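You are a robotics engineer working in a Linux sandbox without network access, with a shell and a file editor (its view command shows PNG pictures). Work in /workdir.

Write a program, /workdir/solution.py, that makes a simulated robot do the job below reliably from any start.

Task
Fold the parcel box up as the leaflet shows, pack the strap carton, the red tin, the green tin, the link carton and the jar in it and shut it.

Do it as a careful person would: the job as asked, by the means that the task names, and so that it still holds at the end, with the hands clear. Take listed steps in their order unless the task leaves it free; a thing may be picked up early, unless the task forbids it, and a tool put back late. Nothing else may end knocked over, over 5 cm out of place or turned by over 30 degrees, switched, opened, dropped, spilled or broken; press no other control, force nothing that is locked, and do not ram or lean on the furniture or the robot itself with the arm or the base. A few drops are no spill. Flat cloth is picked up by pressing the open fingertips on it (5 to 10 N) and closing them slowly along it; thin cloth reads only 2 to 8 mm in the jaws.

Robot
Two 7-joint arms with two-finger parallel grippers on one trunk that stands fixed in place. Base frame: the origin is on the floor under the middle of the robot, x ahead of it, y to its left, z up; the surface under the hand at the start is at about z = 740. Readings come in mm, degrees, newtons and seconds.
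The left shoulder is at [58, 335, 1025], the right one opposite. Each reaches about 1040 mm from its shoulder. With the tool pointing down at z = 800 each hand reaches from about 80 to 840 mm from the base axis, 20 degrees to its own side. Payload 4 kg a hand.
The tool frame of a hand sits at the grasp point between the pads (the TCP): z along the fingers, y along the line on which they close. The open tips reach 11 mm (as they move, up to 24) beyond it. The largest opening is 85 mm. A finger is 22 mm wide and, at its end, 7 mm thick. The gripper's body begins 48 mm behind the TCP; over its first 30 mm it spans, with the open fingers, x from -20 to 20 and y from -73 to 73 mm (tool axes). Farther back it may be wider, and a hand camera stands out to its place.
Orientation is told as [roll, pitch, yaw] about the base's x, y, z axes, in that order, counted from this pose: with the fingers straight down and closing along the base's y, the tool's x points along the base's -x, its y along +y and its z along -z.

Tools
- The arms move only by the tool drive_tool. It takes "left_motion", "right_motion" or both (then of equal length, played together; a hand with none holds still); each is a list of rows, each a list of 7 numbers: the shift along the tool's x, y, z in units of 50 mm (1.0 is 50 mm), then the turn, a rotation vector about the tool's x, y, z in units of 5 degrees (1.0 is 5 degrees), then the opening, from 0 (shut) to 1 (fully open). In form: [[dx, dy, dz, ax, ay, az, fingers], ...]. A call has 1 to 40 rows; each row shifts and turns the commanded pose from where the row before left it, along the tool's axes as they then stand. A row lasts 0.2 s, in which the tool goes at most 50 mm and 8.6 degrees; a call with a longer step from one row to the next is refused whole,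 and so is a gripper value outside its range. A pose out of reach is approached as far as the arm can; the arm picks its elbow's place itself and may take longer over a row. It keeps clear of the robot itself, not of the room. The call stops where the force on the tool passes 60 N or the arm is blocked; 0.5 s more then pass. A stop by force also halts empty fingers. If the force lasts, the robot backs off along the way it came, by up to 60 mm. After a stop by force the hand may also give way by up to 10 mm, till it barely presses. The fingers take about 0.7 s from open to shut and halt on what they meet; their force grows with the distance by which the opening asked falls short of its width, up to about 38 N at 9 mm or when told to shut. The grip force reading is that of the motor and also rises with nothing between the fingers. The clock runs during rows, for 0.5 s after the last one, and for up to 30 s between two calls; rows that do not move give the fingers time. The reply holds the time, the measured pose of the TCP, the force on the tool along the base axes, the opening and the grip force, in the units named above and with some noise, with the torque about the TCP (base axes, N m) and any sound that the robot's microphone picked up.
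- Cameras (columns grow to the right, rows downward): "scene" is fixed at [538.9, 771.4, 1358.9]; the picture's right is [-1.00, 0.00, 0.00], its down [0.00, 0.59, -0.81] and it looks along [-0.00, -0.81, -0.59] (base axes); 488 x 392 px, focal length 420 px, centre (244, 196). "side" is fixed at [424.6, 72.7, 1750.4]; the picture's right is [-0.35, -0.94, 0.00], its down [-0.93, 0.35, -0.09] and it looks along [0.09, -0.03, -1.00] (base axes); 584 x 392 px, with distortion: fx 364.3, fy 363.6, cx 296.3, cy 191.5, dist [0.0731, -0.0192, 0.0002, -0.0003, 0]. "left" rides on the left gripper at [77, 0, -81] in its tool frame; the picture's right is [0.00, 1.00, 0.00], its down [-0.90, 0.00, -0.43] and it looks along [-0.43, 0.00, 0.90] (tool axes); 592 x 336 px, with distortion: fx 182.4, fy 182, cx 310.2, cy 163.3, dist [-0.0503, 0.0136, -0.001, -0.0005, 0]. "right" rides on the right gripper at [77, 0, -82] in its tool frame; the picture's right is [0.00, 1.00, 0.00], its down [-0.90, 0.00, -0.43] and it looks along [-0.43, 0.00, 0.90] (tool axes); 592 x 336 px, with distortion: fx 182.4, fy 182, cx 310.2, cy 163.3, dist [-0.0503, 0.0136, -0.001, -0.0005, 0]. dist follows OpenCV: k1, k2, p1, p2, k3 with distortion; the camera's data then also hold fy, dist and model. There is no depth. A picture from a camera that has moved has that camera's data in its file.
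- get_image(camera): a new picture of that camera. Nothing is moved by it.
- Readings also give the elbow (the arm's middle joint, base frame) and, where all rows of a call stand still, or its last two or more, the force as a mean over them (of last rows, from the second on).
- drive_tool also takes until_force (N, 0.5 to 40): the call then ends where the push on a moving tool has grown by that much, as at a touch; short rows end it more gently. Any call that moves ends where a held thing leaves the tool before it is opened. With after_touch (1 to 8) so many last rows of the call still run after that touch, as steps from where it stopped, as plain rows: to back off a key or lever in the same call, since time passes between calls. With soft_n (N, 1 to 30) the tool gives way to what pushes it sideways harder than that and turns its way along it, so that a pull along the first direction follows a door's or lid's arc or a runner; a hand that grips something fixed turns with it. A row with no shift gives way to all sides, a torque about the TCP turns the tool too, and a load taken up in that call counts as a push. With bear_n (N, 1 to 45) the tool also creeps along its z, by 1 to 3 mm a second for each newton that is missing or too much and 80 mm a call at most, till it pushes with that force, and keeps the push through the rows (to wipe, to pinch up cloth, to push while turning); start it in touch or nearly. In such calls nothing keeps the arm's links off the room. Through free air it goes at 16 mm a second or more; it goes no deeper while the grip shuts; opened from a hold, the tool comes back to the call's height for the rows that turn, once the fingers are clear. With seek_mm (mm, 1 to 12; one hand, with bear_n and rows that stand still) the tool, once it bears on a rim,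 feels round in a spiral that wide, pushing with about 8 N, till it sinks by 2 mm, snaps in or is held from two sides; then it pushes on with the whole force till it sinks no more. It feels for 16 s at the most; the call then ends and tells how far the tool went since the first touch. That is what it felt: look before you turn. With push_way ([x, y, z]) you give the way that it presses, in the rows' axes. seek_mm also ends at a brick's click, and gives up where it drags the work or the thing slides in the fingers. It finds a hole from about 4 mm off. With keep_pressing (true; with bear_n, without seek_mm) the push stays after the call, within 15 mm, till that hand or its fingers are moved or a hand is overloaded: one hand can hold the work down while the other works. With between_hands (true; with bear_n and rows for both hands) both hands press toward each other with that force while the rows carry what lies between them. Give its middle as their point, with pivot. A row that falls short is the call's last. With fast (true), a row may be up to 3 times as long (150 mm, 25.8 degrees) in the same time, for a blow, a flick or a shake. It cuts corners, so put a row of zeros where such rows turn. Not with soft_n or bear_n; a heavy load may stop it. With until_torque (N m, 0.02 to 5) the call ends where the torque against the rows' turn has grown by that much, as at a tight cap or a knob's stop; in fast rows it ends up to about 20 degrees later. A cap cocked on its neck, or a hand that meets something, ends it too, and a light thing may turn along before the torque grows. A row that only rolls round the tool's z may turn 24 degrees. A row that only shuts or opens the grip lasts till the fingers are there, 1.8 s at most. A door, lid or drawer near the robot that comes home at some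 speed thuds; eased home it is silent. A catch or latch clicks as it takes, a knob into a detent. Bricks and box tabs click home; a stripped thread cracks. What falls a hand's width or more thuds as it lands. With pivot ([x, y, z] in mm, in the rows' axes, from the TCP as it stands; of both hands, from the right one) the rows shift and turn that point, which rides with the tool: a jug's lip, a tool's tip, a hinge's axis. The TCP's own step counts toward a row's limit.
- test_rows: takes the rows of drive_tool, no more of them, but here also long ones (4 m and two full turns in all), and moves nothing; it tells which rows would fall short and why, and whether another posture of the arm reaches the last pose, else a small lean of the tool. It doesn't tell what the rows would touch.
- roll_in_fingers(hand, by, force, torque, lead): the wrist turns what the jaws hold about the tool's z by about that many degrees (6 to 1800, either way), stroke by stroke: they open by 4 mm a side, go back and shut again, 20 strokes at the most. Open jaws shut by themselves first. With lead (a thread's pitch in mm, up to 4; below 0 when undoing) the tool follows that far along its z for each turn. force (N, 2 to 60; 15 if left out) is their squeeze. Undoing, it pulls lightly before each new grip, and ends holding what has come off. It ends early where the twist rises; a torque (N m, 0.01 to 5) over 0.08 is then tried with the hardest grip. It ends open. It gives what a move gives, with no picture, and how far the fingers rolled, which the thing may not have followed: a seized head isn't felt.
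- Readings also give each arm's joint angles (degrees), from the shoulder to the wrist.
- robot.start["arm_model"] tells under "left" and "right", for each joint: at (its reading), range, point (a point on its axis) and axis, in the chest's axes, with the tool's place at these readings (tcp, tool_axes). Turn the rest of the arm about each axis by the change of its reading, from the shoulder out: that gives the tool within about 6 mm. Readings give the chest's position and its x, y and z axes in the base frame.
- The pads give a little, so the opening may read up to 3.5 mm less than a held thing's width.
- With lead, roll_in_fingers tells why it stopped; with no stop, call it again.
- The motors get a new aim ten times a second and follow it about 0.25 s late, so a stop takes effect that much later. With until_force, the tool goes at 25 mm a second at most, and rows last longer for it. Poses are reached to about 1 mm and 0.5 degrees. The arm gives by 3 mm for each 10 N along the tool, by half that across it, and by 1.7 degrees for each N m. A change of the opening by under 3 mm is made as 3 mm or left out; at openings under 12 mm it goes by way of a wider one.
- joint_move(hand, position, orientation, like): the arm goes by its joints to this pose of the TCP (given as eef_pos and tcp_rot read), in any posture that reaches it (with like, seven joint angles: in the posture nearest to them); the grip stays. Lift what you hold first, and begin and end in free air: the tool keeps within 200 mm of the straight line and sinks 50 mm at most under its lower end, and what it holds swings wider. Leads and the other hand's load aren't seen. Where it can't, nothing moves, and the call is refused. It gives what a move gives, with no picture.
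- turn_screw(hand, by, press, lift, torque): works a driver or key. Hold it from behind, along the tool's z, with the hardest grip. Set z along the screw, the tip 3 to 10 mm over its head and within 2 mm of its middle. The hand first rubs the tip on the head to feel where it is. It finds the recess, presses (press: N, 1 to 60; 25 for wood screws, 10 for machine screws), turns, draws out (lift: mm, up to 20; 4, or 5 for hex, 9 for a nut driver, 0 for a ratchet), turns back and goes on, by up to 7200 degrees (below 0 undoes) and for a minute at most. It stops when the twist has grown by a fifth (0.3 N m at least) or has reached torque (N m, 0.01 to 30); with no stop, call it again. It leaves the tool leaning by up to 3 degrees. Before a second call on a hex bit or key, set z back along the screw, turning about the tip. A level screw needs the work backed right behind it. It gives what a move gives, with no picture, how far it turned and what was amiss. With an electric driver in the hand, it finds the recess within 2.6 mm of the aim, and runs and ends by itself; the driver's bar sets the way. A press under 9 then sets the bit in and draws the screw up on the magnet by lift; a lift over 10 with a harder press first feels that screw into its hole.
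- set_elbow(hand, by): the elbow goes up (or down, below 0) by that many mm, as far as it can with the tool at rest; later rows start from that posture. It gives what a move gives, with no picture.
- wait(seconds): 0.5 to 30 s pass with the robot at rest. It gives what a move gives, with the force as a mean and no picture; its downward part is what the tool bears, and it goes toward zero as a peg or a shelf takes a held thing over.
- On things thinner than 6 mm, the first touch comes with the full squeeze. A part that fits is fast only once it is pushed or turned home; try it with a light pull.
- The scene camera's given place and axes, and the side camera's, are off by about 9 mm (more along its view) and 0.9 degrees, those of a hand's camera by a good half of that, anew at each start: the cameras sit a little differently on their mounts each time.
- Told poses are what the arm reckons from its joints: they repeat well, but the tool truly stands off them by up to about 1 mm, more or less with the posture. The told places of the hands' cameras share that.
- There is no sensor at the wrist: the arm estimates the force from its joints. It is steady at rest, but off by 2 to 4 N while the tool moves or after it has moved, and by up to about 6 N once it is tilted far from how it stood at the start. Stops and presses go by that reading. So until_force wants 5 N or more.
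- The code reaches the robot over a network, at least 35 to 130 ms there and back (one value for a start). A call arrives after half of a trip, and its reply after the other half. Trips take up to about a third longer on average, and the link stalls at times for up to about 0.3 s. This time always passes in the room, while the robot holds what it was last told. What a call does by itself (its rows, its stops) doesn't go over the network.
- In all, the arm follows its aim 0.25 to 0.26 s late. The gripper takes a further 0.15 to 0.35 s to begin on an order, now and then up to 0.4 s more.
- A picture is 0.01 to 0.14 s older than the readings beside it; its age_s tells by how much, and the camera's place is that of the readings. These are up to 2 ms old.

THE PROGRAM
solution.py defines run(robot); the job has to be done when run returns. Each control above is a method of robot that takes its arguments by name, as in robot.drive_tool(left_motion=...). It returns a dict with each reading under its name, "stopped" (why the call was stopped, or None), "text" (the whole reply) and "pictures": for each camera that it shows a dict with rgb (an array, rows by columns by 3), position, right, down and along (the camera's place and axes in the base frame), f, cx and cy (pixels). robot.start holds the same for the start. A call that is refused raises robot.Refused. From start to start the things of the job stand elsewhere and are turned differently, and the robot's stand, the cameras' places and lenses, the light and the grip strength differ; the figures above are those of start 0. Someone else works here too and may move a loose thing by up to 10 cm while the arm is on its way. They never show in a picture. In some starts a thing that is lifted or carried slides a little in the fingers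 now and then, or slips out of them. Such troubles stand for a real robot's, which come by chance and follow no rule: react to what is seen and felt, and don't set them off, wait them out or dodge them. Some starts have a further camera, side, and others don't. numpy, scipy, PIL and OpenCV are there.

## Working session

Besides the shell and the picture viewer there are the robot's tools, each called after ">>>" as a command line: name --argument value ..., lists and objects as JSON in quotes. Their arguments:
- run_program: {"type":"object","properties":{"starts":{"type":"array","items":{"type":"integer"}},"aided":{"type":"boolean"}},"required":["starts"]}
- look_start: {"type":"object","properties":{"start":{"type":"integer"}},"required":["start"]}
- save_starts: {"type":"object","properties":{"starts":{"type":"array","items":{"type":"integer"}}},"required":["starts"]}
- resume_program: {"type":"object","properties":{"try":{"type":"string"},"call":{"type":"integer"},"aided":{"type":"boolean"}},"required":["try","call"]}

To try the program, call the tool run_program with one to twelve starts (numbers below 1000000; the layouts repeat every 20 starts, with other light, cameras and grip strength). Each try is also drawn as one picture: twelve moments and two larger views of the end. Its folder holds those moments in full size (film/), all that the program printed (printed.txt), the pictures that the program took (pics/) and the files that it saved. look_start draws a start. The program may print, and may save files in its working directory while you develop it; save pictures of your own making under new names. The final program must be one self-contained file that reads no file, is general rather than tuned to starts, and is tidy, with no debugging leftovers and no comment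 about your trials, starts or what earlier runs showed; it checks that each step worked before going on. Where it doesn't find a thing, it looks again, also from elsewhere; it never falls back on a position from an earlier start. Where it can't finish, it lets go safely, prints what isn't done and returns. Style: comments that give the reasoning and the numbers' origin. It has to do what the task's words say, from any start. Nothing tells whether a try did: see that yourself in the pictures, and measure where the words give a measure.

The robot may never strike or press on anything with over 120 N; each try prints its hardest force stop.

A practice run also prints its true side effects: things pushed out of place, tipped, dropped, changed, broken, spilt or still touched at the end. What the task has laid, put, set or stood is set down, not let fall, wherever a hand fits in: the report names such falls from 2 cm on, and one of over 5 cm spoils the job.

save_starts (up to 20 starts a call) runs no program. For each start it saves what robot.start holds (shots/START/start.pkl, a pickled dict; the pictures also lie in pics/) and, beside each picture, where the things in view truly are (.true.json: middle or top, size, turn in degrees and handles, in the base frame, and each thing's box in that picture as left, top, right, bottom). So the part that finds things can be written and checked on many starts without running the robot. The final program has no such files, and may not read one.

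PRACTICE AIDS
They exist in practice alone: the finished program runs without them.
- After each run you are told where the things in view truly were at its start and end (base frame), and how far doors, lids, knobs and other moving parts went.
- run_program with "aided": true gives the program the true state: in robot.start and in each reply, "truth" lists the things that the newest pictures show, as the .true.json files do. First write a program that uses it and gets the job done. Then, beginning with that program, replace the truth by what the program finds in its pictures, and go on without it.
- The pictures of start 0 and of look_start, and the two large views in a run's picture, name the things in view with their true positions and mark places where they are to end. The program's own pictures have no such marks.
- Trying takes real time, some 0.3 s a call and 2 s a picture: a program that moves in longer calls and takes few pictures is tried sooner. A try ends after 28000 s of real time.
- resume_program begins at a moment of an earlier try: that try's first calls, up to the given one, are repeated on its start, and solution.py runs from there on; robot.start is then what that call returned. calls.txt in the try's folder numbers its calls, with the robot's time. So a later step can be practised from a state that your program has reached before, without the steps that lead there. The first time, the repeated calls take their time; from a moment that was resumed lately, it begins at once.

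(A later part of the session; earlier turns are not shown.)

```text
truly, at the start (base frame, mm): parcel box middle [578.0, -27.0, 741.0], turned 100.0 degrees; strap carton middle [599.0, 208.0, 749.0], turned -149.0 degrees; parcel box inside top [576.0, -27.0, 743.0], turned 100.0 degrees; red tin middle [420.0, 139.0, 752.0], turned -112.0 degrees; green tin middle [562.0, -354.0, 752.0], turned 89.0 degrees; link carton middle [462.0, -320.0, 749.0], turned 40.0 degrees; jar middle [753.0, -166.0, 754.0], turned -96.0 degrees; parcel box left back ear middle [510.0, -168.0, 741.0], turned to 0.0 degrees (shut 90.0, open 0.0); parcel box left lid wing middle [421.0, -173.0, 741.0], turned to 0.0 degrees (shut 90.0, open 0.0); parcel box left side middle [599.0, -154.0, 741.0], turned to 0.0 degrees (shut 90.0, open 0.0); parcel box right back ear middle [467.0, 84.0, 741.0], turned to 0.0 degrees (shut 90.0, open 0.0); parcel box right lid wing middle [381.0, 59.0, 741.0], turned to 0.0 degrees (shut 90.0, open 0.0); parcel box right side middle [556.0, 99.0, 741.0], turned to 0.0 degrees (shut 90.0, open 0.0); parcel box back wall middle [488.0, -42.0, 741.0], turned to -0.0 degrees (shut 90.0, open 0.0); parcel box left front ear middle [690.0, -138.0, 741.0], turned to -0.0 degrees (shut 90.0, open 0.0); parcel box lid middle [404.0, -57.0, 741.0], turned to -0.0 degrees (shut 90.0, open 0.0)
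truly, at the end (base frame, mm): parcel box middle [538.0, -24.0, 741.0], turned 91.0 degrees; strap carton middle [563.0, -62.0, 752.0], turned 91.0 degrees; parcel box inside top [536.0, -24.0, 743.0], turned 91.0 degrees; red tin middle [514.0, -75.0, 755.0], turned -50.0 degrees; green tin middle [514.0, 26.0, 755.0], turned 91.0 degrees; link carton middle [570.0, 30.0, 752.0], turned 1.0 degrees; jar middle [505.0, -24.0, 757.0], turned -19.0 degrees; buckle strap middle [433.0, 413.0, 759.0], turned -90.0 degrees; tail strap middle [477.0, 411.0, 759.0], turned -90.0 degrees; strap rest middle [455.0, 410.0, 748.0], turned -90.0 degrees; sanding block middle [460.0, 540.0, 751.0], turned -10.0 degrees; dish middle [580.0, 375.0, 747.0], turned -90.0 degrees; parcel box left back ear middle [473.0, -107.0, 763.0], turned to 89.3 degrees (shut 90.0, open 0.0); parcel box left side middle [539.0, -130.0, 763.0], turned to 89.7 degrees (shut 90.0, open 0.0); parcel box left lid wing middle [534.0, -125.0, 765.0], turned to 92.0 degrees (shut 90.0, open 0.0); watch leaflet middle [754.0, 580.0, 873.0], turned -90.0 degrees
truly, parts that move: parcel box left back ear turns from 90 (shut) to 0 (open) degrees: 0 at the start, -27.7 to 139.5 on the way, 89.3 at the end; parcel box left lid wing turns from 90 (shut) to 0 (open) degrees: 0 at the start, 0 to 158.7 on the way, 92 at the end; parcel box left side turns from 90 (shut) to 0 (open) degrees: 0 at the start, 0 to 146 on the way, 89.7 at the end; parcel box right back ear turns from 90 (shut) to 0 (open) degrees: 0 at the start, -27.9 to 140 on the way, 89.3 at the end; parcel box right lid wing turns from 90 (shut) to 0 (open) degrees: 0 at the start, 0 to 159.8 on the way, 92.7 at the end; parcel box right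 side turns from 90 (shut) to 0 (open) degrees: 0 at the start, 0 to 146.1 on the way, 89.7 at the end; parcel box back wall turns from 90 (shut) to 0 (open) degrees: -0 at the start, -1.4 to 90.6 on the way, 50.2 at the end; parcel box left front ear turns from 90 (shut) to 0 (open) degrees: -0 at the start, -27.7 to 142.5 on the way, 89.5 at the end

start 124: the program ran to its end; ended at 1300 s after 537 calls; force stops 0; side effects: none; picture: runs/149_start124/film.png
truly, at the start (base frame, mm): parcel box middle [461.0, -7.0, 741.0], turned -124.0 degrees; strap carton middle [652.0, 202.0, 749.0], turned 143.0 degrees; parcel box inside top [462.0, -8.0, 743.0], turned -124.0 degrees; red tin middle [421.0, 213.0, 752.0], turned 105.0 degrees; green tin middle [431.0, -277.0, 752.0], turned -168.0 degrees; link carton middle [523.0, -330.0, 749.0], turned -83.0 degrees; jar middle [696.0, -241.0, 754.0], turned -1.0 degrees; parcel box left side middle [532.0, 99.0, 741.0], turned to 0.0 degrees (shut 90.0, open 0.0); parcel box left front ear middle [455.0, 151.0, 741.0], turned to -0.0 degrees (shut 90.0, open 0.0); parcel box left back ear middle [607.0, 49.0, 741.0], turned to 0.0 degrees (shut 90.0, open 0.0); parcel box front wall middle [385.0, 44.0, 741.0], turned to -0.0 degrees (shut 90.0, open 0.0); parcel box wall top middle [365.0, 58.0, 741.0], turned to -0.0 degrees (shut 90.0, open 0.0); parcel box inner wall middle [345.0, 71.0, 741.0], turned to -0.0 degrees (shut 90.0, open 0.0); parcel box back wall middle [536.0, -58.0, 741.0], turned to -0.0 degrees (shut 90.0, open 0.0); parcel box left lid wing middle [675.0, -9.0, 741.0], turned to 0.0 degrees (shut 90.0, open 0.0); parcel box right lid wing middle [543.0, -205.0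, 741.0], turned to 0.0 degrees (shut 90.0, open 0.0)
truly, at the end (base frame, mm): parcel box middle [421.0, -11.0, 741.0], turned -90.0 degrees; strap carton middle [397.0, 27.0, 752.0], turned 91.0 degrees; parcel box inside top [423.0, -11.0, 743.0], turned -90.0 degrees; red tin middle [446.0, 40.0, 755.0], turned 121.0 degrees; green tin middle [447.0, -61.0, 755.0], turned 178.0 degrees; link carton middle [394.0, -62.0, 752.0], turned 1.0 degrees; jar middle [454.0, -10.0, 757.0], turned -45.0 degrees; buckle strap middle [383.0, 463.0, 759.0], turned -90.0 degrees; tail strap middle [427.0, 461.0, 759.0], turned -90.0 degrees; strap rest middle [405.0, 460.0, 748.0], turned -90.0 degrees; sanding block middle [410.0, 590.0, 751.0], turned -10.0 degrees; dish middle [530.0, 425.0, 747.0], turned -90.0 degrees; parcel box right side middle [422.0, -118.0, 763.0], turned to 90.1 degrees (shut 90.0, open 0.0); parcel box right lid wing middle [427.0, -112.0, 765.0], turned to 94.6 degrees (shut 90.0, open 0.0); watch leaflet middle [703.0, 630.0, 873.0], turned -90.0 degrees; parcel box left side middle [421.0, 96.0, 763.0], turned to 89.7 degrees (shut 90.0, open 0.0)
truly, parts that move: parcel box left side turns from 90 (shut) to 0 (open) degrees: 0 at the start, 0 to 146.4 on the way, 89.7 at the end; parcel box left front ear turns from 90 (shut) to 0 (open) degrees: -0 at the start, -27.9 to 142.7 on the way, 89.5 at the end; parcel box left back ear turns from 90 (shut) to 0 (open) degrees: 0 at the start, -27.9 to 143.1 on the way, 89.3 at the end; parcel box front wall turns from 90 (shut) to 0 (open) degrees: -0 at the start, -0 to 90.7 on the way, 89.3 at the end; parcel box wall top turns from 90 (shut) to 0 (open) degrees: -0 at the start, -0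 to 98.8 on the way, 89.6 at the end; parcel box inner wall turns from 90 (shut) to 0 (open) degrees: -0 at the start, -0 to 108.7 on the way, 89.5 at the end; parcel box back wall turns from 90 (shut) to 0 (open) degrees: -0 at the start, -0.2 to 90.6 on the way, 50.5 at the end; parcel box left lid wing turns from 90 (shut) to 0 (open) degrees: 0 at the start, 0 to 154.8 on the way, 90.2 at the end

start 125: the program ran to its end; ended at 1404 s after 603 calls; force stops 0; side effects: none; picture: runs/149_start125/film.png
truly, at the start (base frame, mm): parcel box middle [444.0, -42.0, 741.0], turned -102.0 degrees; strap carton middle [380.0, 196.0, 749.0], turned -115.0 degrees; parcel box inside top [446.0, -42.0, 743.0], turned -102.0 degrees; red tin middle [611.0, 256.0, 752.0], turned -151.0 degrees; green tin middle [448.0, -223.0, 752.0], turned 117.0 degrees; link carton middle [684.0, -258.0, 749.0], turned -71.0 degrees; jar middle [435.0, -393.0, 754.0], turned 143.0 degrees; parcel box right lid wing middle [595.0, -195.0, 741.0], turned to 0.0 degrees (shut 90.0, open 0.0); parcel box right back ear middle [506.0, -186.0, 741.0], turned to 0.0 degrees (shut 90.0, open 0.0); parcel box left back ear middle [559.0, 64.0, 741.0], turned to 0.0 degrees (shut 90.0, open 0.0); parcel box left side middle [471.0, 83.0, 741.0], turned to 0.0 degrees (shut 90.0, open 0.0); parcel box right side middle [417.0, -167.0, 741.0], turned to 0.0 degrees (shut 90.0, open 0.0); parcel box lid middle [617.0, -79.0, 741.0], turned to -0.0 degrees (shut 90.0, open 0.0); parcel box back wall middle [533.0, -61.0, 741.0], turned to -0.0 degrees (shut 90.0, open 0.0); parcel box left lid wing middle [644.0, 36.0, 741.0], turned to 0.0 degrees (shut 90.0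, open 0.0); parcel box left front ear middle [380.0, 102.0, 741.0], turned to -0.0 degrees (shut 90.0, open 0.0)
truly, at the end (base frame, mm): parcel box middle [416.0, -6.0, 741.0], turned -90.0 degrees; strap carton middle [393.0, 35.0, 752.0], turned 91.0 degrees; parcel box inside top [417.0, -6.0, 743.0], turned -90.0 degrees; red tin middle [441.0, 43.0, 755.0], turned -135.0 degrees; green tin middle [439.0, -55.0, 755.0], turned 102.0 degrees; link carton middle [388.0, -56.0, 752.0], turned 0.0 degrees; jar middle [448.0, -5.0, 757.0], turned -112.0 degrees; buckle strap middle [383.0, 463.0, 759.0], turned -90.0 degrees; tail strap middle [427.0, 461.0, 759.0], turned -90.0 degrees; strap rest middle [405.0, 460.0, 748.0], turned -90.0 degrees; sanding block middle [410.0, 590.0, 751.0], turned -10.0 degrees; dish middle [530.0, 425.0, 747.0], turned -90.0 degrees; deep steel case middle [522.0, 650.0, 768.0], turned -90.0 degrees; parcel box right side middle [416.0, -113.0, 763.0], turned to 90.0 degrees (shut 90.0, open 0.0); parcel box right lid wing middle [421.0, -107.0, 765.0], turned to 92.8 degrees (shut 90.0, open 0.0); watch leaflet middle [703.0, 630.0, 873.0], turned -90.0 degrees
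truly, parts that move: parcel box right lid wing turns from 90 (shut) to 0 (open) degrees: 0 at the start, 0 to 159.8 on the way, 92.8 at the end; parcel box right back ear turns from 90 (shut) to 0 (open) degrees: 0 at the start, -48.4 to 144.6 on the way, 89.4 at the end; parcel box left back ear turns from 90 (shut) to 0 (open) degrees: 0 at the start, -27.9 to 144 on the way, 89.3 at the end; parcel box left side turns from 90 (shut) to 0 (open) degrees: 0 at the start, 0 to 146.5 on the way, 89.7 at the end; parcel box right side turns from 90 (shut) to 0 (open) degrees: 0 at the start, 0 to 151.7 on the way, 90 at the end; parcel box lid turns from 90 (shut) to 0 (open) degrees: -0 at the start, -0.5 to 95.4 on the way, 95.4 at the end; parcel box back wall turns from 90 (shut) to 0 (open) degrees: -0 at the start, -0.1 to 90.6 on the way, 50.3 at the end; parcel box left lid wing turns from 90 (shut) to 0 (open) degrees: 0 at the start, 0 to 155.6 on the way, 90.1 at the end
packing the link carton: a finger came down on something

start 126: the program ran to its end; ended at 1336 s after 556 calls; force stops 0; side effects: none; picture: runs/149_start126/film.png
truly, at the start (base frame, mm): parcel box middle [563.0, 31.0, 741.0], turned 79.0 degrees; strap carton middle [450.0, 246.0, 749.0], turned 0.0 degrees; parcel box inside top [561.0, 31.0, 743.0], turned 79.0 degrees; red tin middle [409.0, 323.0, 752.0], turned -65.0 degrees; green tin middle [378.0, -143.0, 752.0], turned -48.0 degrees; link carton middle [483.0, -293.0, 749.0], turned -151.0 degrees; jar middle [547.0, -228.0, 754.0], turned 143.0 degrees; parcel box right back ear middle [499.0, 174.0, 741.0], turned to 0.0 degrees (shut 90.0, open 0.0); parcel box right side middle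 [587.0, 157.0, 741.0], turned to 0.0 degrees (shut 90.0, open 0.0); parcel box right lid wing middle [410.0, 181.0, 741.0], turned to 0.0 degrees (shut 90.0, open 0.0); parcel box left side middle [538.0, -95.0, 741.0], turned to 0.0 degrees (shut 90.0, open 0.0); parcel box right front ear middle [678.0, 139.0, 741.0], turned to -0.0 degrees (shut 90.0, open 0.0); parcel box left back ear middle [450.0, -77.0, 741.0], turned to 0.0 degrees (shut 90.0, open 0.0); parcel box left front ear middle [629.0, -112.0, 741.0], turned to -0.0 degrees (shut 90.0, open 0.0); parcel box back wall middle [474.0, 48.0, 741.0], turned to -0.0 degrees (shut 90.0, open 0.0); dish middle [530.0, 475.0, 747.0], turned -90.0 degrees
truly, at the end (base frame, mm): parcel box middle [543.0, 15.0, 741.0], turned 91.0 degrees; strap carton middle [569.0, -25.0, 752.0], turned -89.0 degrees; parcel box inside top [541.0, 15.0, 743.0], turned 91.0 degrees; red tin middle [520.0, -36.0, 755.0], turned -64.0 degrees; green tin middle [517.0, 64.0, 755.0], turned 29.0 degrees; link carton middle [569.0, 68.0, 752.0], turned -178.0 degrees; jar middle [511.0, 13.0, 757.0], turned -141.0 degrees; buckle strap middle [383.0, 513.0, 759.0], turned -90.0 degrees; tail strap middle [427.0, 511.0, 759.0], turned -90.0 degrees; strap rest middle [405.0, 510.0, 748.0], turned -90.0 degrees; dish middle [530.0, 475.0, 747.0], turned -90.0 degrees; sanding block middle [410.0, 640.0, 751.0], turned -10.0 degrees; deep steel case middle [522.0, 700.0, 768.0], turned -90.0 degrees; parcel box right side middle [540.0, 121.0, 763.0], turned to 89.7 degrees (shut 90.0, open 0.0); parcel box right back ear middle [475.0, 95.0, 763.0], turned to 89.3 degrees (shut 90.0, open 0.0); parcel box right lid wing middle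 [535.0, 115.0, 765.0], turned to 93.7 degrees (shut 90.0, open 0.0)
truly, parts that move: parcel box right back ear turns from 90 (shut) to 0 (open) degrees: 0 at the start, -26 to 140.4 on the way, 89.3 at the end; parcel box right side turns from 90 (shut) to 0 (open) degrees: 0 at the start, 0 to 145.4 on the way, 89.7 at the end; parcel box right lid wing turns from 90 (shut) to 0 (open) degrees: 0 at the start, 0 to 159.9 on the way, 93.7 at the end; parcel box left side turns from 90 (shut) to 0 (open) degrees: 0 at the start, 0 to 147.1 on the way, 89.7 at the end; parcel box right front ear turns from 90 (shut) to 0 (open) degrees: -0 at the start, -26 to 143.4 on the way, 89.5 at the end; parcel box left back ear turns from 90 (shut) to 0 (open) degrees: 0 at the start, -29.8 to 140.9 on the way, 89.3 at the end; parcel box left front ear turns from 90 (shut) to 0 (open) degrees: -0 at the start, -29.9 to 141.7 on the way, 89.5 at the end; parcel box back wall turns from 90 (shut) to 0 (open) degrees: -0 at the start, -0.1 to 90.6 on the way, 87.3 at the end

start 127: the program ran to its end; ended at 1323 s after 557 calls; force stops 0; side effects: none; picture: runs/149_start127/film.png
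truly, at the start (base frame, mm): parcel box middle [565.0, -55.0, 741.0], turned 83.0 degrees; strap carton middle [575.0, 240.0, 749.0], turned 97.0 degrees; parcel box inside top [564.0, -55.0, 743.0], turned 83.0 degrees; red tin middle [447.0, 220.0, 752.0], turned -68.0 degrees; green tin middle [468.0, -247.0, 752.0], turned 31.0 degrees; link carton middle [745.0, -194.0, 749.0], turned 52.0 degrees; jar middle [549.0, -268.0, 754.0], turned -35.0 degrees; parcel box right back ear middle [492.0, 83.0, 741.0], turned to 0.0 degrees (shut 90.0, open 0.0); parcel box right side middle [582.0, 72.0, 741.0], turned to 0.0 degrees (shut 90.0, open 0.0); parcel box right lid wing middle [403.0, 85.0, 741.0], turned to 0.0 degrees (shut 90.0, open 0.0); parcel box left back ear middle [460.0, -171.0, 741.0], turned to 0.0 degrees (shut 90.0, open 0.0); parcel box right front ear middle [674.0, 60.0, 741.0], turned to -0.0 degrees (shut 90.0, open 0.0); parcel box left side middle [549.0, -182.0, 741.0], turned to 0.0 degrees (shut 90.0, open 0.0); parcel box back wall middle [475.0, -44.0, 741.0], turned to -0.0 degrees (shut 90.0, open 0.0); parcel box left lid wing middle [373.0, -150.0, 741.0], turned to 0.0 degrees (shut 90.0, open 0.0); parcel box left front ear middle [641.0, -194.0, 741.0], turned to -0.0 degrees (shut 90.0, open 0.0)
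truly, at the end (base frame, mm): parcel box middle [539.0, -6.0, 741.0], turned 89.0 degrees; strap carton middle [563.0, -48.0, 752.0], turned 90.0 degrees; parcel box inside top [537.0, -6.0, 743.0], turned 89.0 degrees; red tin middle [514.0, -57.0, 755.0], turned -50.0 degrees; green tin middle [516.0, 44.0, 755.0], turned 16.0 degrees; link carton middle [570.0, 44.0, 752.0], turned 0.0 degrees; jar middle [505.0, -4.0, 757.0], turned 39.0 degrees; buckle strap middle [433.0, 463.0, 759.0], turned -90.0 degrees; tail strap middle [477.0, 461.0, 759.0], turned -90.0 degrees; strap rest middle [455.0, 460.0, 748.0], turned -90.0 degrees; sanding block middle [460.0, 590.0, 751.0], turned -10.0 degrees; dish middle [580.0, 425.0, 747.0], turned -90.0 degrees; deep steel case middle [572.0, 650.0, 768.0], turned -90.0 degrees; parcel box left side middle [537.0, -113.0, 763.0], turned to 89.7 degrees (shut 90.0, open 0.0); parcel box left back ear middle [472.0, -88.0, 763.0], turned to 89.3 degrees (shut 90.0, open 0.0); parcel box left lid wing middle [532.0, -108.0, 765.0], turned to 92.9 degrees (shut 90.0, open 0.0)
truly, parts that move: parcel box right back ear turns from 90 (shut) to 0 (open) degrees: 0 at the start, -25.8 to 140.3 on the way, 89.3 at the end; parcel box right side turns from 90 (shut) to 0 (open) degrees: 0 at the start, 0 to 145.3 on the way, 89.7 at the end; parcel box right lid wing turns from 90 (shut) to 0 (open) degrees: 0 at the start, 0 to 162.2 on the way, 94.4 at the end; parcel box left back ear turns from 90 (shut) to 0 (open) degrees: 0 at the start, -27.9 to 140.7 on the way, 89.3 at the end; parcel box right front ear turns from 90 (shut) to 0 (open) degrees: -0 at the start, -25.8 to 142.6 on the way, 89.5 at the end; parcel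 box left side turns from 90 (shut) to 0 (open) degrees: 0 at the start, 0 to 146.4 on the way, 89.7 at the end; parcel box back wall turns from 90 (shut) to 0 (open) degrees: -0 at the start, -1.4 to 90.6 on the way, 50.2 at the end; parcel box left lid wing turns from 90 (shut) to 0 (open) degrees: 0 at the start, 0 to 159.7 on the way, 92.9 at the end

start 128: the program ran to its end; ended at 1271 s after 531 calls; force stops 0; side effects: none; picture: runs/149_start128/film.png
truly, at the start (base frame, mm): parcel box middle [423.0, -93.0, 741.0], turned -55.0 degrees; strap carton middle [392.0, 163.0, 749.0], turned 155.0 degrees; parcel box inside top [424.0, -92.0, 743.0], turned -55.0 degrees; red tin middle [272.0, 211.0, 752.0], turned -159.0 degrees; green tin middle [402.0, -343.0, 752.0], turned -135.0 degrees; link carton middle [627.0, -255.0, 749.0], turned -65.0 degrees; jar middle [266.0, -309.0, 754.0], turned 168.0 degrees; parcel box left back ear middle [423.0, 64.0, 741.0], turned to 0.0 degrees (shut 90.0, open 0.0); parcel box left lid wing middle [502.0, 107.0, 741.0], turned to 0.0 degrees (shut 90.0, open 0.0); parcel box right front ear middle [420.0, -251.0, 741.0], turned to -0.0 degrees (shut 90.0, open 0.0); parcel box left side middle [349.0, 12.0, 741.0], turned to 0.0 degrees (shut 90.0, open 0.0); parcel box back wall middle [497.0, -40.0, 741.0], turned to -0.0 degrees (shut 90.0, open 0.0); parcel box right side middle [496.0, -198.0, 741.0], turned to 0.0 degrees (shut 90.0, open 0.0); parcel box lid middle [567.0, 9.0, 741.0], turned to -0.0 degrees (shut 90.0, open 0.0); parcel box lid flap middle [634.0, 55.0, 741.0], turned to 0.0 degrees (shut 90.0, open 0.0); parcel box left front ear middle [273.0, -41.0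, 741.0], turned to -0.0 degrees (shut 90.0, open 0.0)
truly, at the end (base frame, mm): parcel box middle [419.0, -22.0, 741.0], turned -93.0 degrees; strap carton middle [397.0, 18.0, 752.0], turned 87.0 degrees; parcel box inside top [421.0, -22.0, 743.0], turned -93.0 degrees; red tin middle [447.0, 28.0, 755.0], turned -133.0 degrees; green tin middle [440.0, -72.0, 755.0], turned -138.0 degrees; link carton middle [387.0, -74.0, 752.0], turned -3.0 degrees; jar middle [453.0, -26.0, 757.0], turned -105.0 degrees; tail strap middle [327.0, 361.0, 759.0], turned -90.0 degrees; sanding block middle [310.0, 490.0, 751.0], turned -10.0 degrees; deep steel case middle [422.0, 550.0, 768.0], turned -90.0 degrees; buckle strap middle [283.0, 363.0, 759.0], turned -90.0 degrees; strap rest middle [305.0, 360.0, 748.0], turned -90.0 degrees; dish middle [430.0, 325.0, 747.0], turned -90.0 degrees; watch leaflet middle [603.0, 530.0, 873.0], turned -90.0 degrees; dial movement middle [358.0, 700.0, 760.0], turned -160.0 degrees; watch parts board middle [330.0, 735.0, 749.0], turned -90.0 degrees
truly, parts that move: parcel box left back ear turns from 90 (shut) to 0 (open) degrees: 0 at the start, -28.6 to 143.6 on the way, 89.3 at the end; parcel box left lid wing turns from 90 (shut) to 0 (open) degrees: 0 at the start, 0 to 161 on the way, 93.3 at the end; parcel box right front ear turns from 90 (shut) to 0 (open) degrees: -0 at the start, -27.9 to 141.9 on the way, 89.5 at the end; parcel box left side turns from 90 (shut) to 0 (open) degrees: 0 at the start, 0 to 146.8 on the way, 89.8 at the end; parcel box back wall turns from 90 (shut) to 0 (open) degrees: -0 at the start, -0 to 90.6 on the way, 50.3 at the end; parcel box right side turns from 90 (shut) to 0 (open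) degrees: 0 at the start, 0 to 146.6 on the way, 89.9 at the end; parcel box lid turns from 90 (shut) to 0 (open) degrees: -0 at the start, -0.4 to 95.7 on the way, 95.7 at the end; parcel box lid flap turns from 90 (shut) to 0 (open) degrees: 0 at the start, 0 to 113.4 on the way, 83.5 at the end
```

View /workdir/runs/149_start116/film.png

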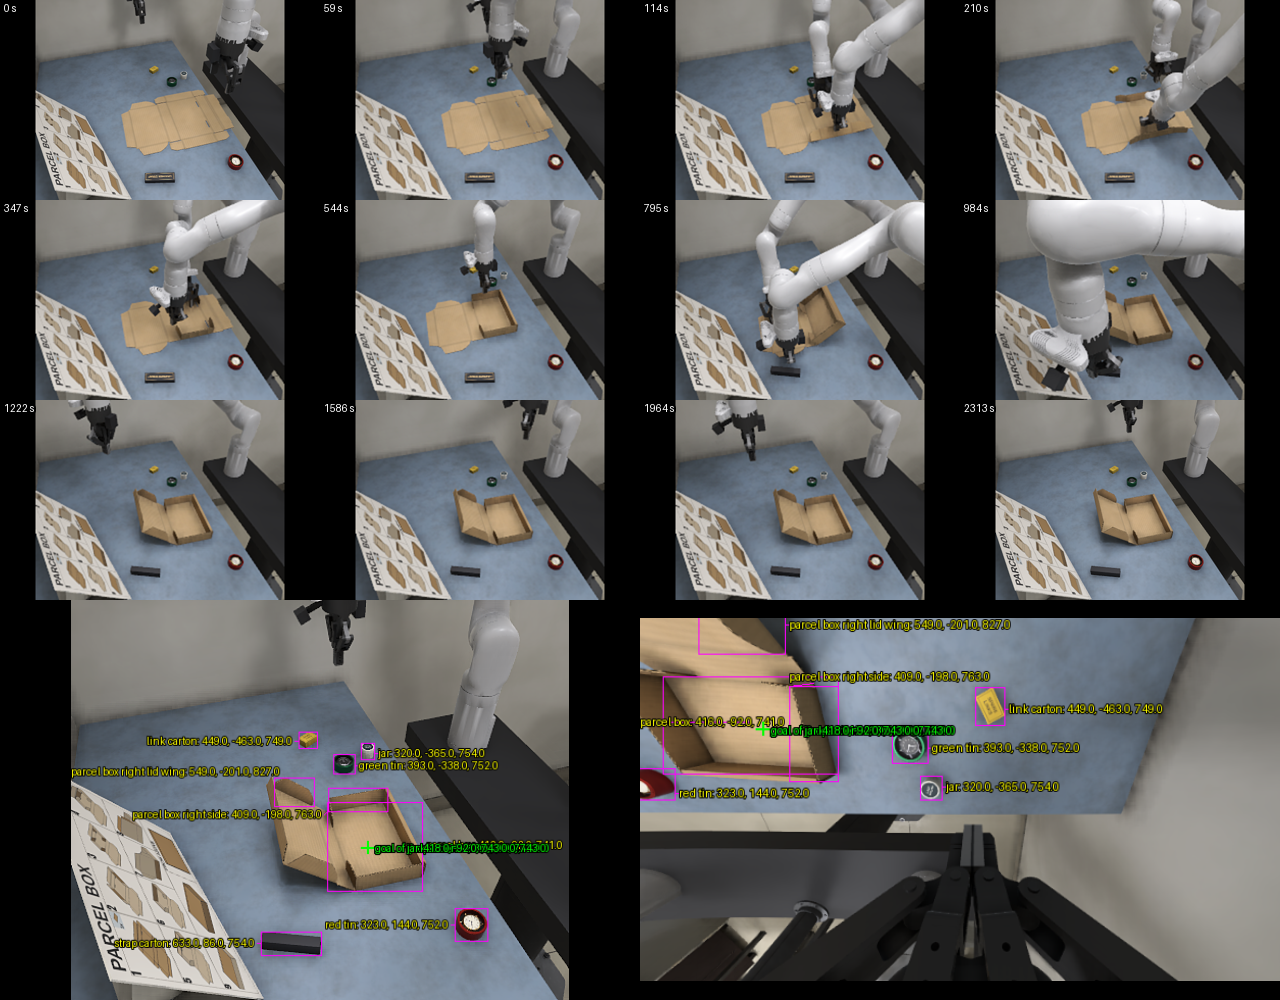

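```bash
cd /workdir; sed -n 520,1010p solution.py
```

```text
            if not stop:
                continue
            # The robot then counts on from where the hand is. Where it does so for the other too,
            # that one no longer presses.
            row = min(int(found[1]), len(part)) if (found := re.search(r"stopped in row (\d+)", text)) else len(part)
            self.aim[hand] = self.pose(hand, part[row - 1][6] * STROKE)
            if other + " hand" in stop or push > max(12, 2 * np.linalg.norm(self.last[other + "_ft_force"])):
                self.aim[other] = self.pose(other)
            if "until_force" in options and "as much as was asked" in stop:
                return
            if laden or "left the tool" not in stop:
                raise Hitch(stop)
            # Card that had touched both fingers was taken for a load; both hands just go on.
            if self.aim[other] is not holding:
                self.move(other, holding, step=4, still=1)
            rest = [goal for goal, end in zip(way, ends) if end >= first + row] or way[-1:]
            return self.move(hand, *rest, step=step, still=still, **options)
        self.aim[hand] = now

    def fly(self, hand, goal, height, **options):
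        """Takes a hand up to a height, over, and down to a goal.

        The wrist's roll ends where the camera would face the arm's own elbow, so the hand turns
        the way round that doesn't pass there.
        """
        bend = self.last[hand + "_joint angles"][5]  # of the wrist; the hands' leans take it to about -20
        if bend < -35:                               # it has flipped, and would run into its joints' ends
            clear = self.in_reach(hand, self.aim[hand].but(z=max(self.aim[hand].tip[2], height + 150)))
            with suppress(Hitch):
                self.move(hand, clear)
            self.repose(hand, clear)
        elif bend > 25 and self.drift(hand)[0] > 80:     # a straighter wrist would spin round, and might flip
            self.last = self.robot.set_elbow(hand=hand, by=300)      # at its highest it is over the arm's line
        start = self.aim[hand]
        roll = -SIGN[hand] * self.last[hand + "_joint angles"][6]
        arm = [heading(pose.wrist - self.shoulder[hand]) - 8 * SIGN[hand] for pose in (start, goal)]
        first = arm[0] + roll + wrap(start.camera - arm[0] - roll)
        last = arm[1] + wrap(goal.camera - arm[1])
        a, b = (pose.but(z=max(pose.tip[2], height)) for pose in (start, goal))
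        count = int(max(abs(last - first) / 60, np.linalg.norm(b.tip - a.tip) / 120)) + 1
        way = [Pose(a.tip + (b.tip - a.tip) * t, first + (last - first) * t, a.lean + (b.lean - a.lean) * t,
                    b.gap if t else a.gap) for t in np.linspace(0, 1, count + 1)]
        self.move(hand, *[self.in_reach(hand, pose) for pose in way], goal, **options)


# ---------------------------------------------------------------------------------------------
# The things to pack.
# ---------------------------------------------------------------------------------------------
# Ranges of warmth and tint. In the box, grey takes on much of the card's warmth.
GREY, RED = ((0.2, 0.87), (-0.22, 0.22)), ((0.6, 9), (-9, -0.25))
GREEN, YELLOW = ((-9, 0.9), (0.22, 9)), ((0.9, 9), (0.25, 9))


class Thing:
    """One of the things: a block, or a can if it is as long as wide.

    hue is the range of warmth and of tint of its body. zones paint its top, from the rim inward:
    between which distances from the outline it has which warmth, tint and light. limit lies midway
    between its own misfit in poor light and that of what looks most like it. place is where it goes
    in the box, and turn its long side's heading.
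    """

    def __init__(self, name, size, hue, zones, limit, place, turn):
        self.name, self.hue, self.zones, self.limit, self.place, self.turn = name, hue, zones, limit, place, turn
        self.length, self.width, self.height = size
        self.round = self.length == self.width
        # Points about its middle, some 6 mm apart. For a can each layer's square is drawn in to a disc.
        cube = np.array(list(product(*[np.linspace(-0.5, 0.5, 2 * (side // 12) + 2) for side in size])))
        cube = cube[np.abs(cube).max(1) == 0.5]
        if self.round:
            cube[:, :2] *= (np.abs(cube[:, :2]).max(1) / np.linalg.norm(cube[:, :2], axis=1))[:, None]
        self.skin = cube * size

    def inset(self, points, yaw):
        """How far points, counted from its middle, lie inside its outline."""
        x, y, _ = np.abs(np.moveaxis(points @ turned(Z, yaw), -1, 0))
        return self.width / 2 - np.hypot(x, y) if self.round else np.minimum(self.length / 2 - x, self.width / 2 - y)

    def solid(self, middle, axes):
        return middle + self.skin @ axes.T

    def upright(self, foot, yaw):
        """Its middle and axes when it stands."""
        return foot + Z * self.height / 2, turned(Z, yaw)

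    def extent(self, axes, way):
        return np.ptp(self.skin @ axes.T @ way)

    def askew(self, axes):
        """By how many degrees it is off lying flat. A block is low enough on its side too."""
        return float(np.degrees(np.arccos(min(np.abs(axes[2, 2 if self.round else 1:]).max(), 1))))

    def shading(self, light, stamp, rim, middle):
        """The misfit of the contrast between its middle and its rim, which holds in shade too."""
        return 2 * (cv2.filter2D(light, -1, middle - rim) - self.zones[1][2][2] + self.zones[0][2][2]) ** 2

    def spot(self, view, centre, half, alone=True):
        """The likeliest place for it in a square around a foot point: (misfit, foot, yaw).

        A misfit under 1 is a match. If it stands alone, bare table must show around it.
        """
        grid, stamp = Grid(centre + Z * self.height, half + 70, 2.0), Grid((0, 0, 0), 70, 2.0).points()
        points = grid.points()
        colours = np.nan_to_num(np.stack(view.colours(points), -1), nan=-9)
        # Strong colours vary more with blur, and light with the hand's shadow and with glare.
        errors = [np.minimum(np.sum(((colours - (warmth, tint, light)) / (
            0.14 + 0.35 * abs(warmth), 0.1 + 0.5 * abs(tint), 1.3)) ** 2, -1), 3).astype(np.float32)
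            for _, _, (warmth, tint, light) in self.zones]
        bare = view.kinds(points)[1].astype(np.float32)
        # Nearly level rays show walls, not tops.
        slant = np.linalg.norm((points - view.eye)[..., :2], axis=-1) / (view.eye[2] - grid.z)
        best = (np.inf, centre, 0.0)
        for yaw in [0] if self.round else range(0, 180, 6):
            inset = self.inset(stamp, yaw)
            rim, middle, around = (zone / zone.sum() for low, high, *_ in (*self.zones, (-14, -5))
                                   for zone in [((inset >= low) & (inset <= high)).astype(np.float32)])
            misfit = (0.5 * cv2.filter2D(errors[0], -1, rim) + 0.5 * cv2.filter2D(errors[1], -1, middle)
                      + self.shading(colours[..., 2], stamp, rim, middle) + np.maximum(slant - 0.8, 0) ** 2
                      + alone * 2 * (1 - cv2.filter2D(bare, -1, around)) ** 2)[35:-35, 35:-35] / self.limit
            row, column = np.unravel_index(np.argmin(misfit), misfit.shape)
            if misfit[row, column] < best[0]:
                best = (float(misfit[row, column]), grid.place(row + 35, column + 35) - Z * self.height, float(yaw))
        return best

    def measure(self, view, foot, yaw):
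        """Its foot point and yaw more exactly, by its whole outline in the colour of its rim."""
        rim = np.array(self.zones[0][2][:2]) * 0.8
        for reach, turns in ((12, np.arange(-20, 21, 4)), (3, np.arange(-4, 4.1, 0.5))):
            area, stamp = Grid(foot, 80 + reach, 0.5), Grid(foot, 80, 0.5)
            share = np.stack(view.colours(area.points())[:2], -1) @ rim / (rim @ rim)
            evidence = np.nan_to_num(np.clip(2 * share - 1, -1, 1)).astype(np.float32)
            turns = [0] if self.round else turns
            scores = []
            for turn in turns:
                inside = view.shadow([self.solid(*self.upright(foot, yaw + turn))], stamp)
                scores.append(cv2.matchTemplate(evidence, inside.astype(np.float32), cv2.TM_CCORR))
            # Blur makes the peak flat, so its middle is taken.
            scores = np.array(scores)
            weight = np.maximum(scores - scores.max() + 60, 0)
            turn, row, column = np.indices(scores.shape).reshape(3, -1) @ weight.ravel() / weight.sum()
            foot = foot + np.array([0.5 * row - reach, 0.5 * column - reach, 0])
            yaw += np.interp(turn, range(len(turns)), turns)
        return foot, yaw

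    def evidence(self, view, grid, box, others):
        """1 where its body's colour shows, and -1 where card or bare table does.

        Grey tells nothing where it may belong to one of the other things, given as solids.
        """
        points = grid.points()
        warmth, tint, _ = view.colours(points)
        (coolest, warmest), (low, high) = self.hue
        own = (warmth > coolest) & (warmth < warmest) & (tint > low) & (tint < high)
        if self.hue is not GREY:                     # a tin's dial belongs to it; grey also rims the whole box
            own = binary_fill_holes(own)
        evidence = np.where(own, 1, np.where(np.logical_or(*view.kinds(points)), -1, -0.2))
        unknown = np.isnan(warmth) | (view.shadow(others, grid) > 0) & (np.abs(tint) < GREY[1][1])
        return np.where(unknown, 0, evidence).astype(np.float32)

    def trace(self, views, spot, box, others):
        """How it lies, in whatever way, by its outline in pictures from all round a spot.

        Gives its middle and axes, or None if what is there has another shape.
        """
        table, best = box.origin[2], (-np.inf, spot)
        for z in range(10, 71, 10):                  # the pictures agree on the plane through its middle
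            grid = Grid((*spot[:2], table + z), 45, 1.5)
            score = sum(self.evidence(view, grid, box, others) for view in views)
            score = cv2.GaussianBlur(score, (0, 0), self.width / 6)
            if score.max() > best[0]:
                best = (score.max(), grid.place(*np.unravel_index(np.argmax(score), score.shape)))
        start, seen = best[1], []
        grid, eyes = Grid(start, 0.8 * self.length + 30, 1.25), [view.eye for view in views]
        for view, eye in zip(views, eyes):           # card that stands between it and the camera may hide it
            screens = [solid for solid, (R, t) in zip(box.solids(), box.panels())
                       if ((eye - t) @ R[:, 2]) * ((start - t) @ R[:, 2]) < 0]
            evidence = self.evidence(view, grid, box, others)
            seen.append(np.where(view.shadow(screens, grid) & (evidence < 0), 0, evidence))
        seen = np.array(seen)

        def outlines(middle, axes):
            return np.array([grid.draw([cast(self.solid(middle, axes), eye, grid.z)]) for eye in eyes])

        def rated(middle, axes):
            middle = middle + Z * max(0, table + self.extent(axes, Z) / 2 - middle[2])
            return np.sum(seen * outlines(middle, axes)), middle, axes
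        # A random search: many attitudes first, then ever smaller steps from the best few.
        dice = np.random.default_rng(0)
        guesses = [rated(start, axes) for axes in Rotation.random(300, random_state=0).as_matrix()]
        for keep, size, count in ((12, 6, 70), (3, 2.5, 150), (1, 1.2, 300)):
            guesses = sorted(guesses, key=lambda guess: -guess[0])[:keep]
            # From above, the opposite tilt looks nearly the same.
            guesses += [rated(middle, turned(Z, 180) @ axes) for _, middle, axes in guesses]
            for k in np.repeat(range(2 * keep), count):
                step = dice.normal(0, size, 6) * (dice.random(6) < 0.5)
                guess = rated(guesses[k][1] + step[:3], turned(step[3:], 100 / self.length) @ guesses[k][2])
                guesses[k] = max(guesses[k], guess, key=lambda guess: guess[0])
        lying = max(guesses, key=lambda guess: guess[0])[1:]
        inside = outlines(*lying)
        around = np.array([cv2.dilate(layer, np.ones((9, 9), np.uint8)) for layer in inside]) - inside
        right, wrong = np.sum(inside * (seen > 0)), np.sum(inside * (seen < -0.5)) + np.sum(around * (seen > 0))
        return lying if right > 0.15 * inside.sum() and wrong < 0.35 * right else None


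class Jar(Thing):
    """It is hardly more coloured than a stain on the table, but has a white ring all round its dark label."""

    def shading(self, light, stamp, rim, middle):
        inset, angle = self.inset(stamp, 0), np.degrees(np.arctan2(stamp[..., 1], stamp[..., 0]))
        contrasts = []
        for toward in range(0, 360, 60):
            ring, label = ((np.abs(wrap(angle - toward)) <= 30) & (inset >= low) & (inset <= high)
                           for low, high in ((-0.5, 2.7), (3.5, 7.5)))
            contrasts.append(cv2.filter2D(light, -1, (ring / ring.sum() - label / label.sum()).astype(np.float32)))
        return 1.2 * np.exp(-10 * np.maximum(np.min(contrasts, 0), -0.1))

    def evidence(self, view, grid, box, others):
        """The label has the table's colour, and so shows only against the box. Dark grey isn't the jar's."""
        evidence = super().evidence(view, grid, box, others)
        warmth, tint, light = view.colours(grid.points())
        label = (warmth - 2 * tint < 0.23) & (tint < 0.09) & (light < 0.1)   # the green tin's dial has about 0.34
        label = cv2.morphologyEx(label & view.shadow(box.solids(), grid), cv2.MORPH_OPEN, np.ones((4, 4), np.uint8))
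        return np.where(label, 1, evidence * ((light > -0.4) | (warmth > GREY[0][1]))).astype(np.float32)


# Sizes and colours are measured in close pictures. The places leave 5 mm beside each thing for
# opening the fingers, which are 14 mm thick, and keep clear of where the wings and the flap go in.
THINGS = (
    Thing("strap carton", (100, 28, 19), GREY, [(1, 8, (0.44, 0, -0.65)), (11, 14, (0.76, 0.07, -0.25))],
          0.9, (-40, -23), 0),
    Thing("red tin", (51, 51, 24), RED, [(1, 4, (1.7, -0.62, -0.8)), (14, 26, (0.46, 0.03, 0.3))],
          1.4, (-50, 25), 90),
    Thing("green tin", (51, 51, 24), GREEN, [(1, 4, (-0.17, 0.66, -0.5)), (13, 26, (0.32, -0.02, -0.3))],
          1.3, (50, 25), 90),
    Thing("link carton", (42, 28, 19), YELLOW, [(1, 4, (1.65, 0.44, 0.05)), (5, 14, (1.9, 0.52, 0))],
          0.9, (52, -26), 90),
    Jar("jar", (33, 33, 28), GREY, [(0, 3, (0.3, 0.01, 0.15)), (5, 17, (0.18, 0.04, -0.3))],
        0.9, (0, 33), 0),
)


# ---------------------------------------------------------------------------------------------
# Finding the box.
# ---------------------------------------------------------------------------------------------
TABLE = 740.0                            # as the task tells it; a touch checks it
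LOW = 40.0                               # fingertips under this height may meet one of the things
TRIES = 6
SIDES = (-1, 1)


def across(y):
    """A wall shows against the table only from across the box, so there is an outlook on each side."""
    return [(-70, y, 0), (70, y, 0)]


class Frame:
    """The box's axes as one hand sees them: x is mirrored, if need be, to point to that hand's side."""

    def __init__(self, box, side):
        self.box, self.side = box, side
        self.hand = "left" if side * sind(box.yaw) > 0 else "right"
        self.other = OTHER[self.hand]
        self.ahead = 90 if sind(box.yaw) < 0 else 270      # the heading that leads away from the robot

    @classmethod
    def of(cls, box, hand):
        return cls(box, 1 if SIGN[hand] * sind(box.yaw) > 0 else -1)

    def way(self, angle):
        """The heading in the base frame of a heading in this one."""
        return self.box.yaw + (angle if self.side > 0 else 180 - angle)

    def point(self, x, y, z=0.0):
        return self.box.world((self.side * x, y, z))

    def local(self, point):
        return self.box.local(point) * [self.side, 1, 1]

    def pose(self, x, y, z, camera, *leans, gap=0.0):
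        """leans: pairs of degrees and the heading toward which the tool's top leans."""
        lean = sum((tilt * level(self.way(toward)) for tilt, toward in leans), np.zeros(3))
        return Pose(self.point(x, y, z), self.way(camera), lean, gap)


class Room:
    """The table's near edge, and how far each place on the table is from anything but the box."""

    def __init__(self, views, box):
        self.grid = Grid((560, 0, box.origin[2]), 560, 4.0)
        points = self.grid.points()
        bare, own = np.zeros((2, self.grid.size, self.grid.size), bool)
        for view in views:
            card, table = view.kinds(points)
            bare |= table
            own |= cv2.dilate(view.shadow(box.solids(), self.grid) & card, np.ones((3, 3), np.uint8)) > 0
        own |= self.grid.draw(box.solids()) > 0
        # The near edge: the line that meets the first bare cells of most columns, and has none before it.
        solid = cv2.morphologyEx(bare.astype(np.uint8), cv2.MORPH_OPEN, np.ones((5, 5), np.uint8))
        columns = np.flatnonzero(solid.any(0))
        x, y = points[solid.argmax(0)[columns], columns, :2].T
        lines = np.array([(slope, ahead) for slope in np.linspace(-0.2, 0.2, 41) for ahead in range(100, 500, 2)])
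        beyond = x - lines[:, :1] * y - lines[:, 1:]
        self.edge = np.poly1d(lines[np.argmax(np.sum(np.maximum(1 - np.abs(beyond) / 8, 0) - (beyond < -8), 1))])
        taken = ~bare & ~own & (self.inside(points) > 8)
        # Specks under 12 mm are noise. What is over 75 mm across may be tall: a leaflet, or a wall.
        self.to_any, self.to_tall = (self.grid.cell * cv2.distanceTransform(1 - cv2.morphologyEx(
            taken.astype(np.uint8), cv2.MORPH_OPEN, np.ones((cells, cells), np.uint8)), cv2.DIST_L2, 5)
            for cells in (3, 19))

    def inside(self, points):
        """How far points lie beyond the near edge."""
        return points[..., 0] - self.edge(points[..., 1])

    def clearance(self, points, tall=False):
        return self.grid.read(self.to_tall if tall else self.to_any, np.atleast_2d(points))


class Eyes:
    """Moves the hands through free air, takes pictures with them and keeps track of the box."""

    def __init__(self, rig):
        self.rig, self.table = rig, TABLE
        self.mounts = {h: np.zeros(6) for h in HANDS}
        self.box = self.room = None
        self.doubts = {}                             # creases under work, with the range they may be in
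        self.locked = {}                             # creases that the tabs hold, with their angle
        self.outlooks = across(20)                   # from where those creases show: x, y and camera heading
        self.ceiling = 110.0                         # fingertips at this height clear the whole box

    def nearer_hand(self, y=0.0):
        """The hand on whose side of the robot a point of the box's middle line lies."""
        return "left" if self.box.world((0, y, 0))[1] > 0 else "right"

    def travel(self, hand, goal, height=None):
        """Through free air to a pose. The arm's error there is taken out for the moves that follow."""
        above = goal.but(z=max(goal.tip[2], self.table + LOW))
        self.rig.fly(hand, above, self.table + (height or self.ceiling), still=1)
        if goal.tip[2] < self.table + LOW:
            self.descend(hand, goal)
        error = np.linalg.norm(self.rig.lag(hand))
        if error > 3 and np.linalg.norm(self.rig.force(hand)) > 10:
            raise Hitch("something is in the hand's way")
        if error > 1.2:
            self.rig.aim[hand] = self.rig.pose(hand)
            self.rig.move(hand, goal)

    def descend(self, hand, goal, force=15):
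        """Down to where a loose thing may have been put meanwhile, and so by touch."""
        self.rig.move(hand, goal, step=8, still=1, until_force=force)
        if self.rig.last["stopped"]:
            raise Hitch("a finger came down on something")

    def lift(self, hand):
        """Lets go of any card and takes the hand off the work along its fingers, so that it drags nothing."""
        if self.rig.aim[hand].tip[2] < self.table + self.ceiling - 1:
            here = self.rig.pose(hand)
            if self.rig.gap(hand) > here.gap + 1.5:
                here = here.but(gap=min(self.rig.gap(hand) + 22, STROKE))
                self.rig.move(hand, here, still=4)
            self.rig.move(hand, here.but(-15 * here.axes[:, 2]), step=8)

    def withdraw(self, hand):
        """Parks a hand at its own side, out of the other's way and view."""
        goal = Pose((380, 440 * SIGN[hand], self.table + 220), 0)
        if np.linalg.norm(self.rig.aim[hand].tip - goal.tip) > 20:
            self.lift(hand)
            self.rig.fly(hand, goal, self.table + self.ceiling)
            self.rig.undo_drift(hand)

    def picture(self, hand):
        picture = self.rig.robot.get_image(camera=hand)["pictures"][hand]
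        return View(picture, self.table, self.mounts[hand], self.room and self.room.edge, self.rig.gap(hand))

    def look(self, hand, spot, camera=0.0, height=320.0):
        """A picture from about above a spot, or from as near to that as the arm gets."""
        # The camera looks 25 degrees toward the fingers, so it stands back a little.
        pose = Pose(np.array([*spot[:2], self.table + height - CAMERA_UP])
                    + level(camera) * (0.22 * height - CAMERA_OUT), camera)
        self.rig.fly(hand, self.rig.in_reach(hand, pose), self.table + self.ceiling, still=3)
        return self.picture(hand)                    # the still rows: a picture may be 0.14 s old

    def survey(self):
        """Finds the flat blank, feels for the table and calibrates both hand cameras."""
        views = [View(picture, TABLE) for picture in self.rig.last["pictures"].values()]
        for hand in HANDS:
            self.rig.undo_drift(hand)
        for attempt in range(TRIES):
            self.box = search(views, Box((520, 0, self.table), 0), np.arange(0, 360, 5), 300)
            near = self.nearer_hand()
            self.withdraw(OTHER[near])
            if not attempt:
                self.feel_table(near)
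            views = []
            for hand in (near, OTHER[near]):
                self.mounts[hand][:] = 0
                self.withdraw(OTHER[hand])
                # Views from all round and from two heights tell the mount from the blank's place.
                for camera, height in ((0, 330), (-100, 250), (-170, 330), (80, 280)):
                    views.append(self.look(hand, self.box.world((0, 55, 0)), camera * SIGN[hand], height))
            self.box, share = fit(views, search(views, self.box, np.arange(-6, 7, 2), 40), calibrate=True)
            if share > 0.9:
                self.room = Room(views, self.box)
                return
            views = views[-4:]
        raise Hitch("the blank was not found")

    def map_room(self):
        """Looks to both sides of the box for what stands there now."""
        views = []
        for hand in HANDS:
            self.withdraw(OTHER[hand])
            views += [self.look(hand, self.box.world((0, 50, 0)) + Y * SIGN[hand] * out, camera * SIGN[hand], 380)
                      for out, camera in ((150, -90), (40, 0))]
        self.room = Room(views, self.box)

    def feel_table(self, hand):
        above = Pose(self.box.world((0, 0, 30)), 0)
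        self.travel(hand, above)
        self.rig.move(hand, above.but(-Z * 55), step=5, until_force=12)
        felt = self.rig.pose(hand).tip[2] - CARD
        self.rig.move(hand, above, step=10, still=3)
        self.rig.aim[hand] = self.rig.pose(hand)     # the stop left the commanded pose a little off
        if abs(felt - TABLE) > 2.5:                  # the arm's own error is over 1 mm
            self.table = self.box.origin[2] = felt

    def read(self, views):
        """Fits the box to pictures: where it was, else near there, else wherever it may have been pushed."""
        best = (self.box, 0.0)
        for reach, turns in ((0, ()), (20, range(-6, 7, 3)), (140, range(-40, 41, 5))):
            box = search(views, self.box, turns, reach)
            for _ in range(2):
                for name, (low, high) in self.doubts.items():
                    box = scan(views, box, name, np.arange(low, high + 1, 3))
                slack = {name: 4.0 if name in self.doubts else 1.5
                         for name, angle in box.angles.items() if angle and name not in self.locked}
                box, share = fit(views, box, slack)
            best = max(best, (box, share), key=lambda found: found[1])
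            if best[1] > 0.93:
                break
        return best

    def locate(self):
        """Brings the box's place and angles up to date, looking again from elsewhere if need be."""
        hand = self.nearer_hand()
        self.lift(hand)
        self.withdraw(OTHER[hand])
        views = []
        for turn, higher in ((0, 190), (-60, 230), (50, 260)):
            views += [self.look(hand, Frame.of(self.box, hand).point(x, y), (camera + turn) * SIGN[hand],
                                self.ceiling + higher)
                      for x, y, camera in self.outlooks]
            box, share = self.read(views)
            if share > 0.8:
                break
        if share < 0.55:
            raise Hitch("the box was not found")
        self.box = box


# ---------------------------------------------------------------------------------------------
# Folding.
# ---------------------------------------------------------------------------------------------
# A crease that is held at an angle for 6 s comes to rest at 0.6 of it.
SETTLE, KEEP = 6.5, 0.6
GIVE = 9.0                               # arms and card give: a crease bends that much less than asked
HALF_X, HALF_Y = 11.0, 7.0               # the shut fingertips' half size along the tool's x and y
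STIFFNESS = 3.0                          # N for each mm that the tool is asked into a thing


def lowest(pose):
    """How far the fingertips' lowest corner lies under their middle."""
    return HALF_X * abs(pose.axes[2, 0]) + (HALF_Y + pose.gap / 2) * abs(pose.axes[2, 1])


def standing(pose):
    """The pose raised so that its lowest corner is where its middle was."""
    return pose.but(Z * lowest(pose))


class Folder(Eyes):
    """The steps of the leaflet."""

    drawn = 0.0

    def attempt(self, what, step, *arguments, tries=TRIES):
        """Runs a step until it reports that it worked. After a hitch the box is looked at afresh."""
        self.doubts, self.outlooks, lost = {}, across(20), False
        for number in range(tries):
            try:
                if lost:
                    self.locate()
```

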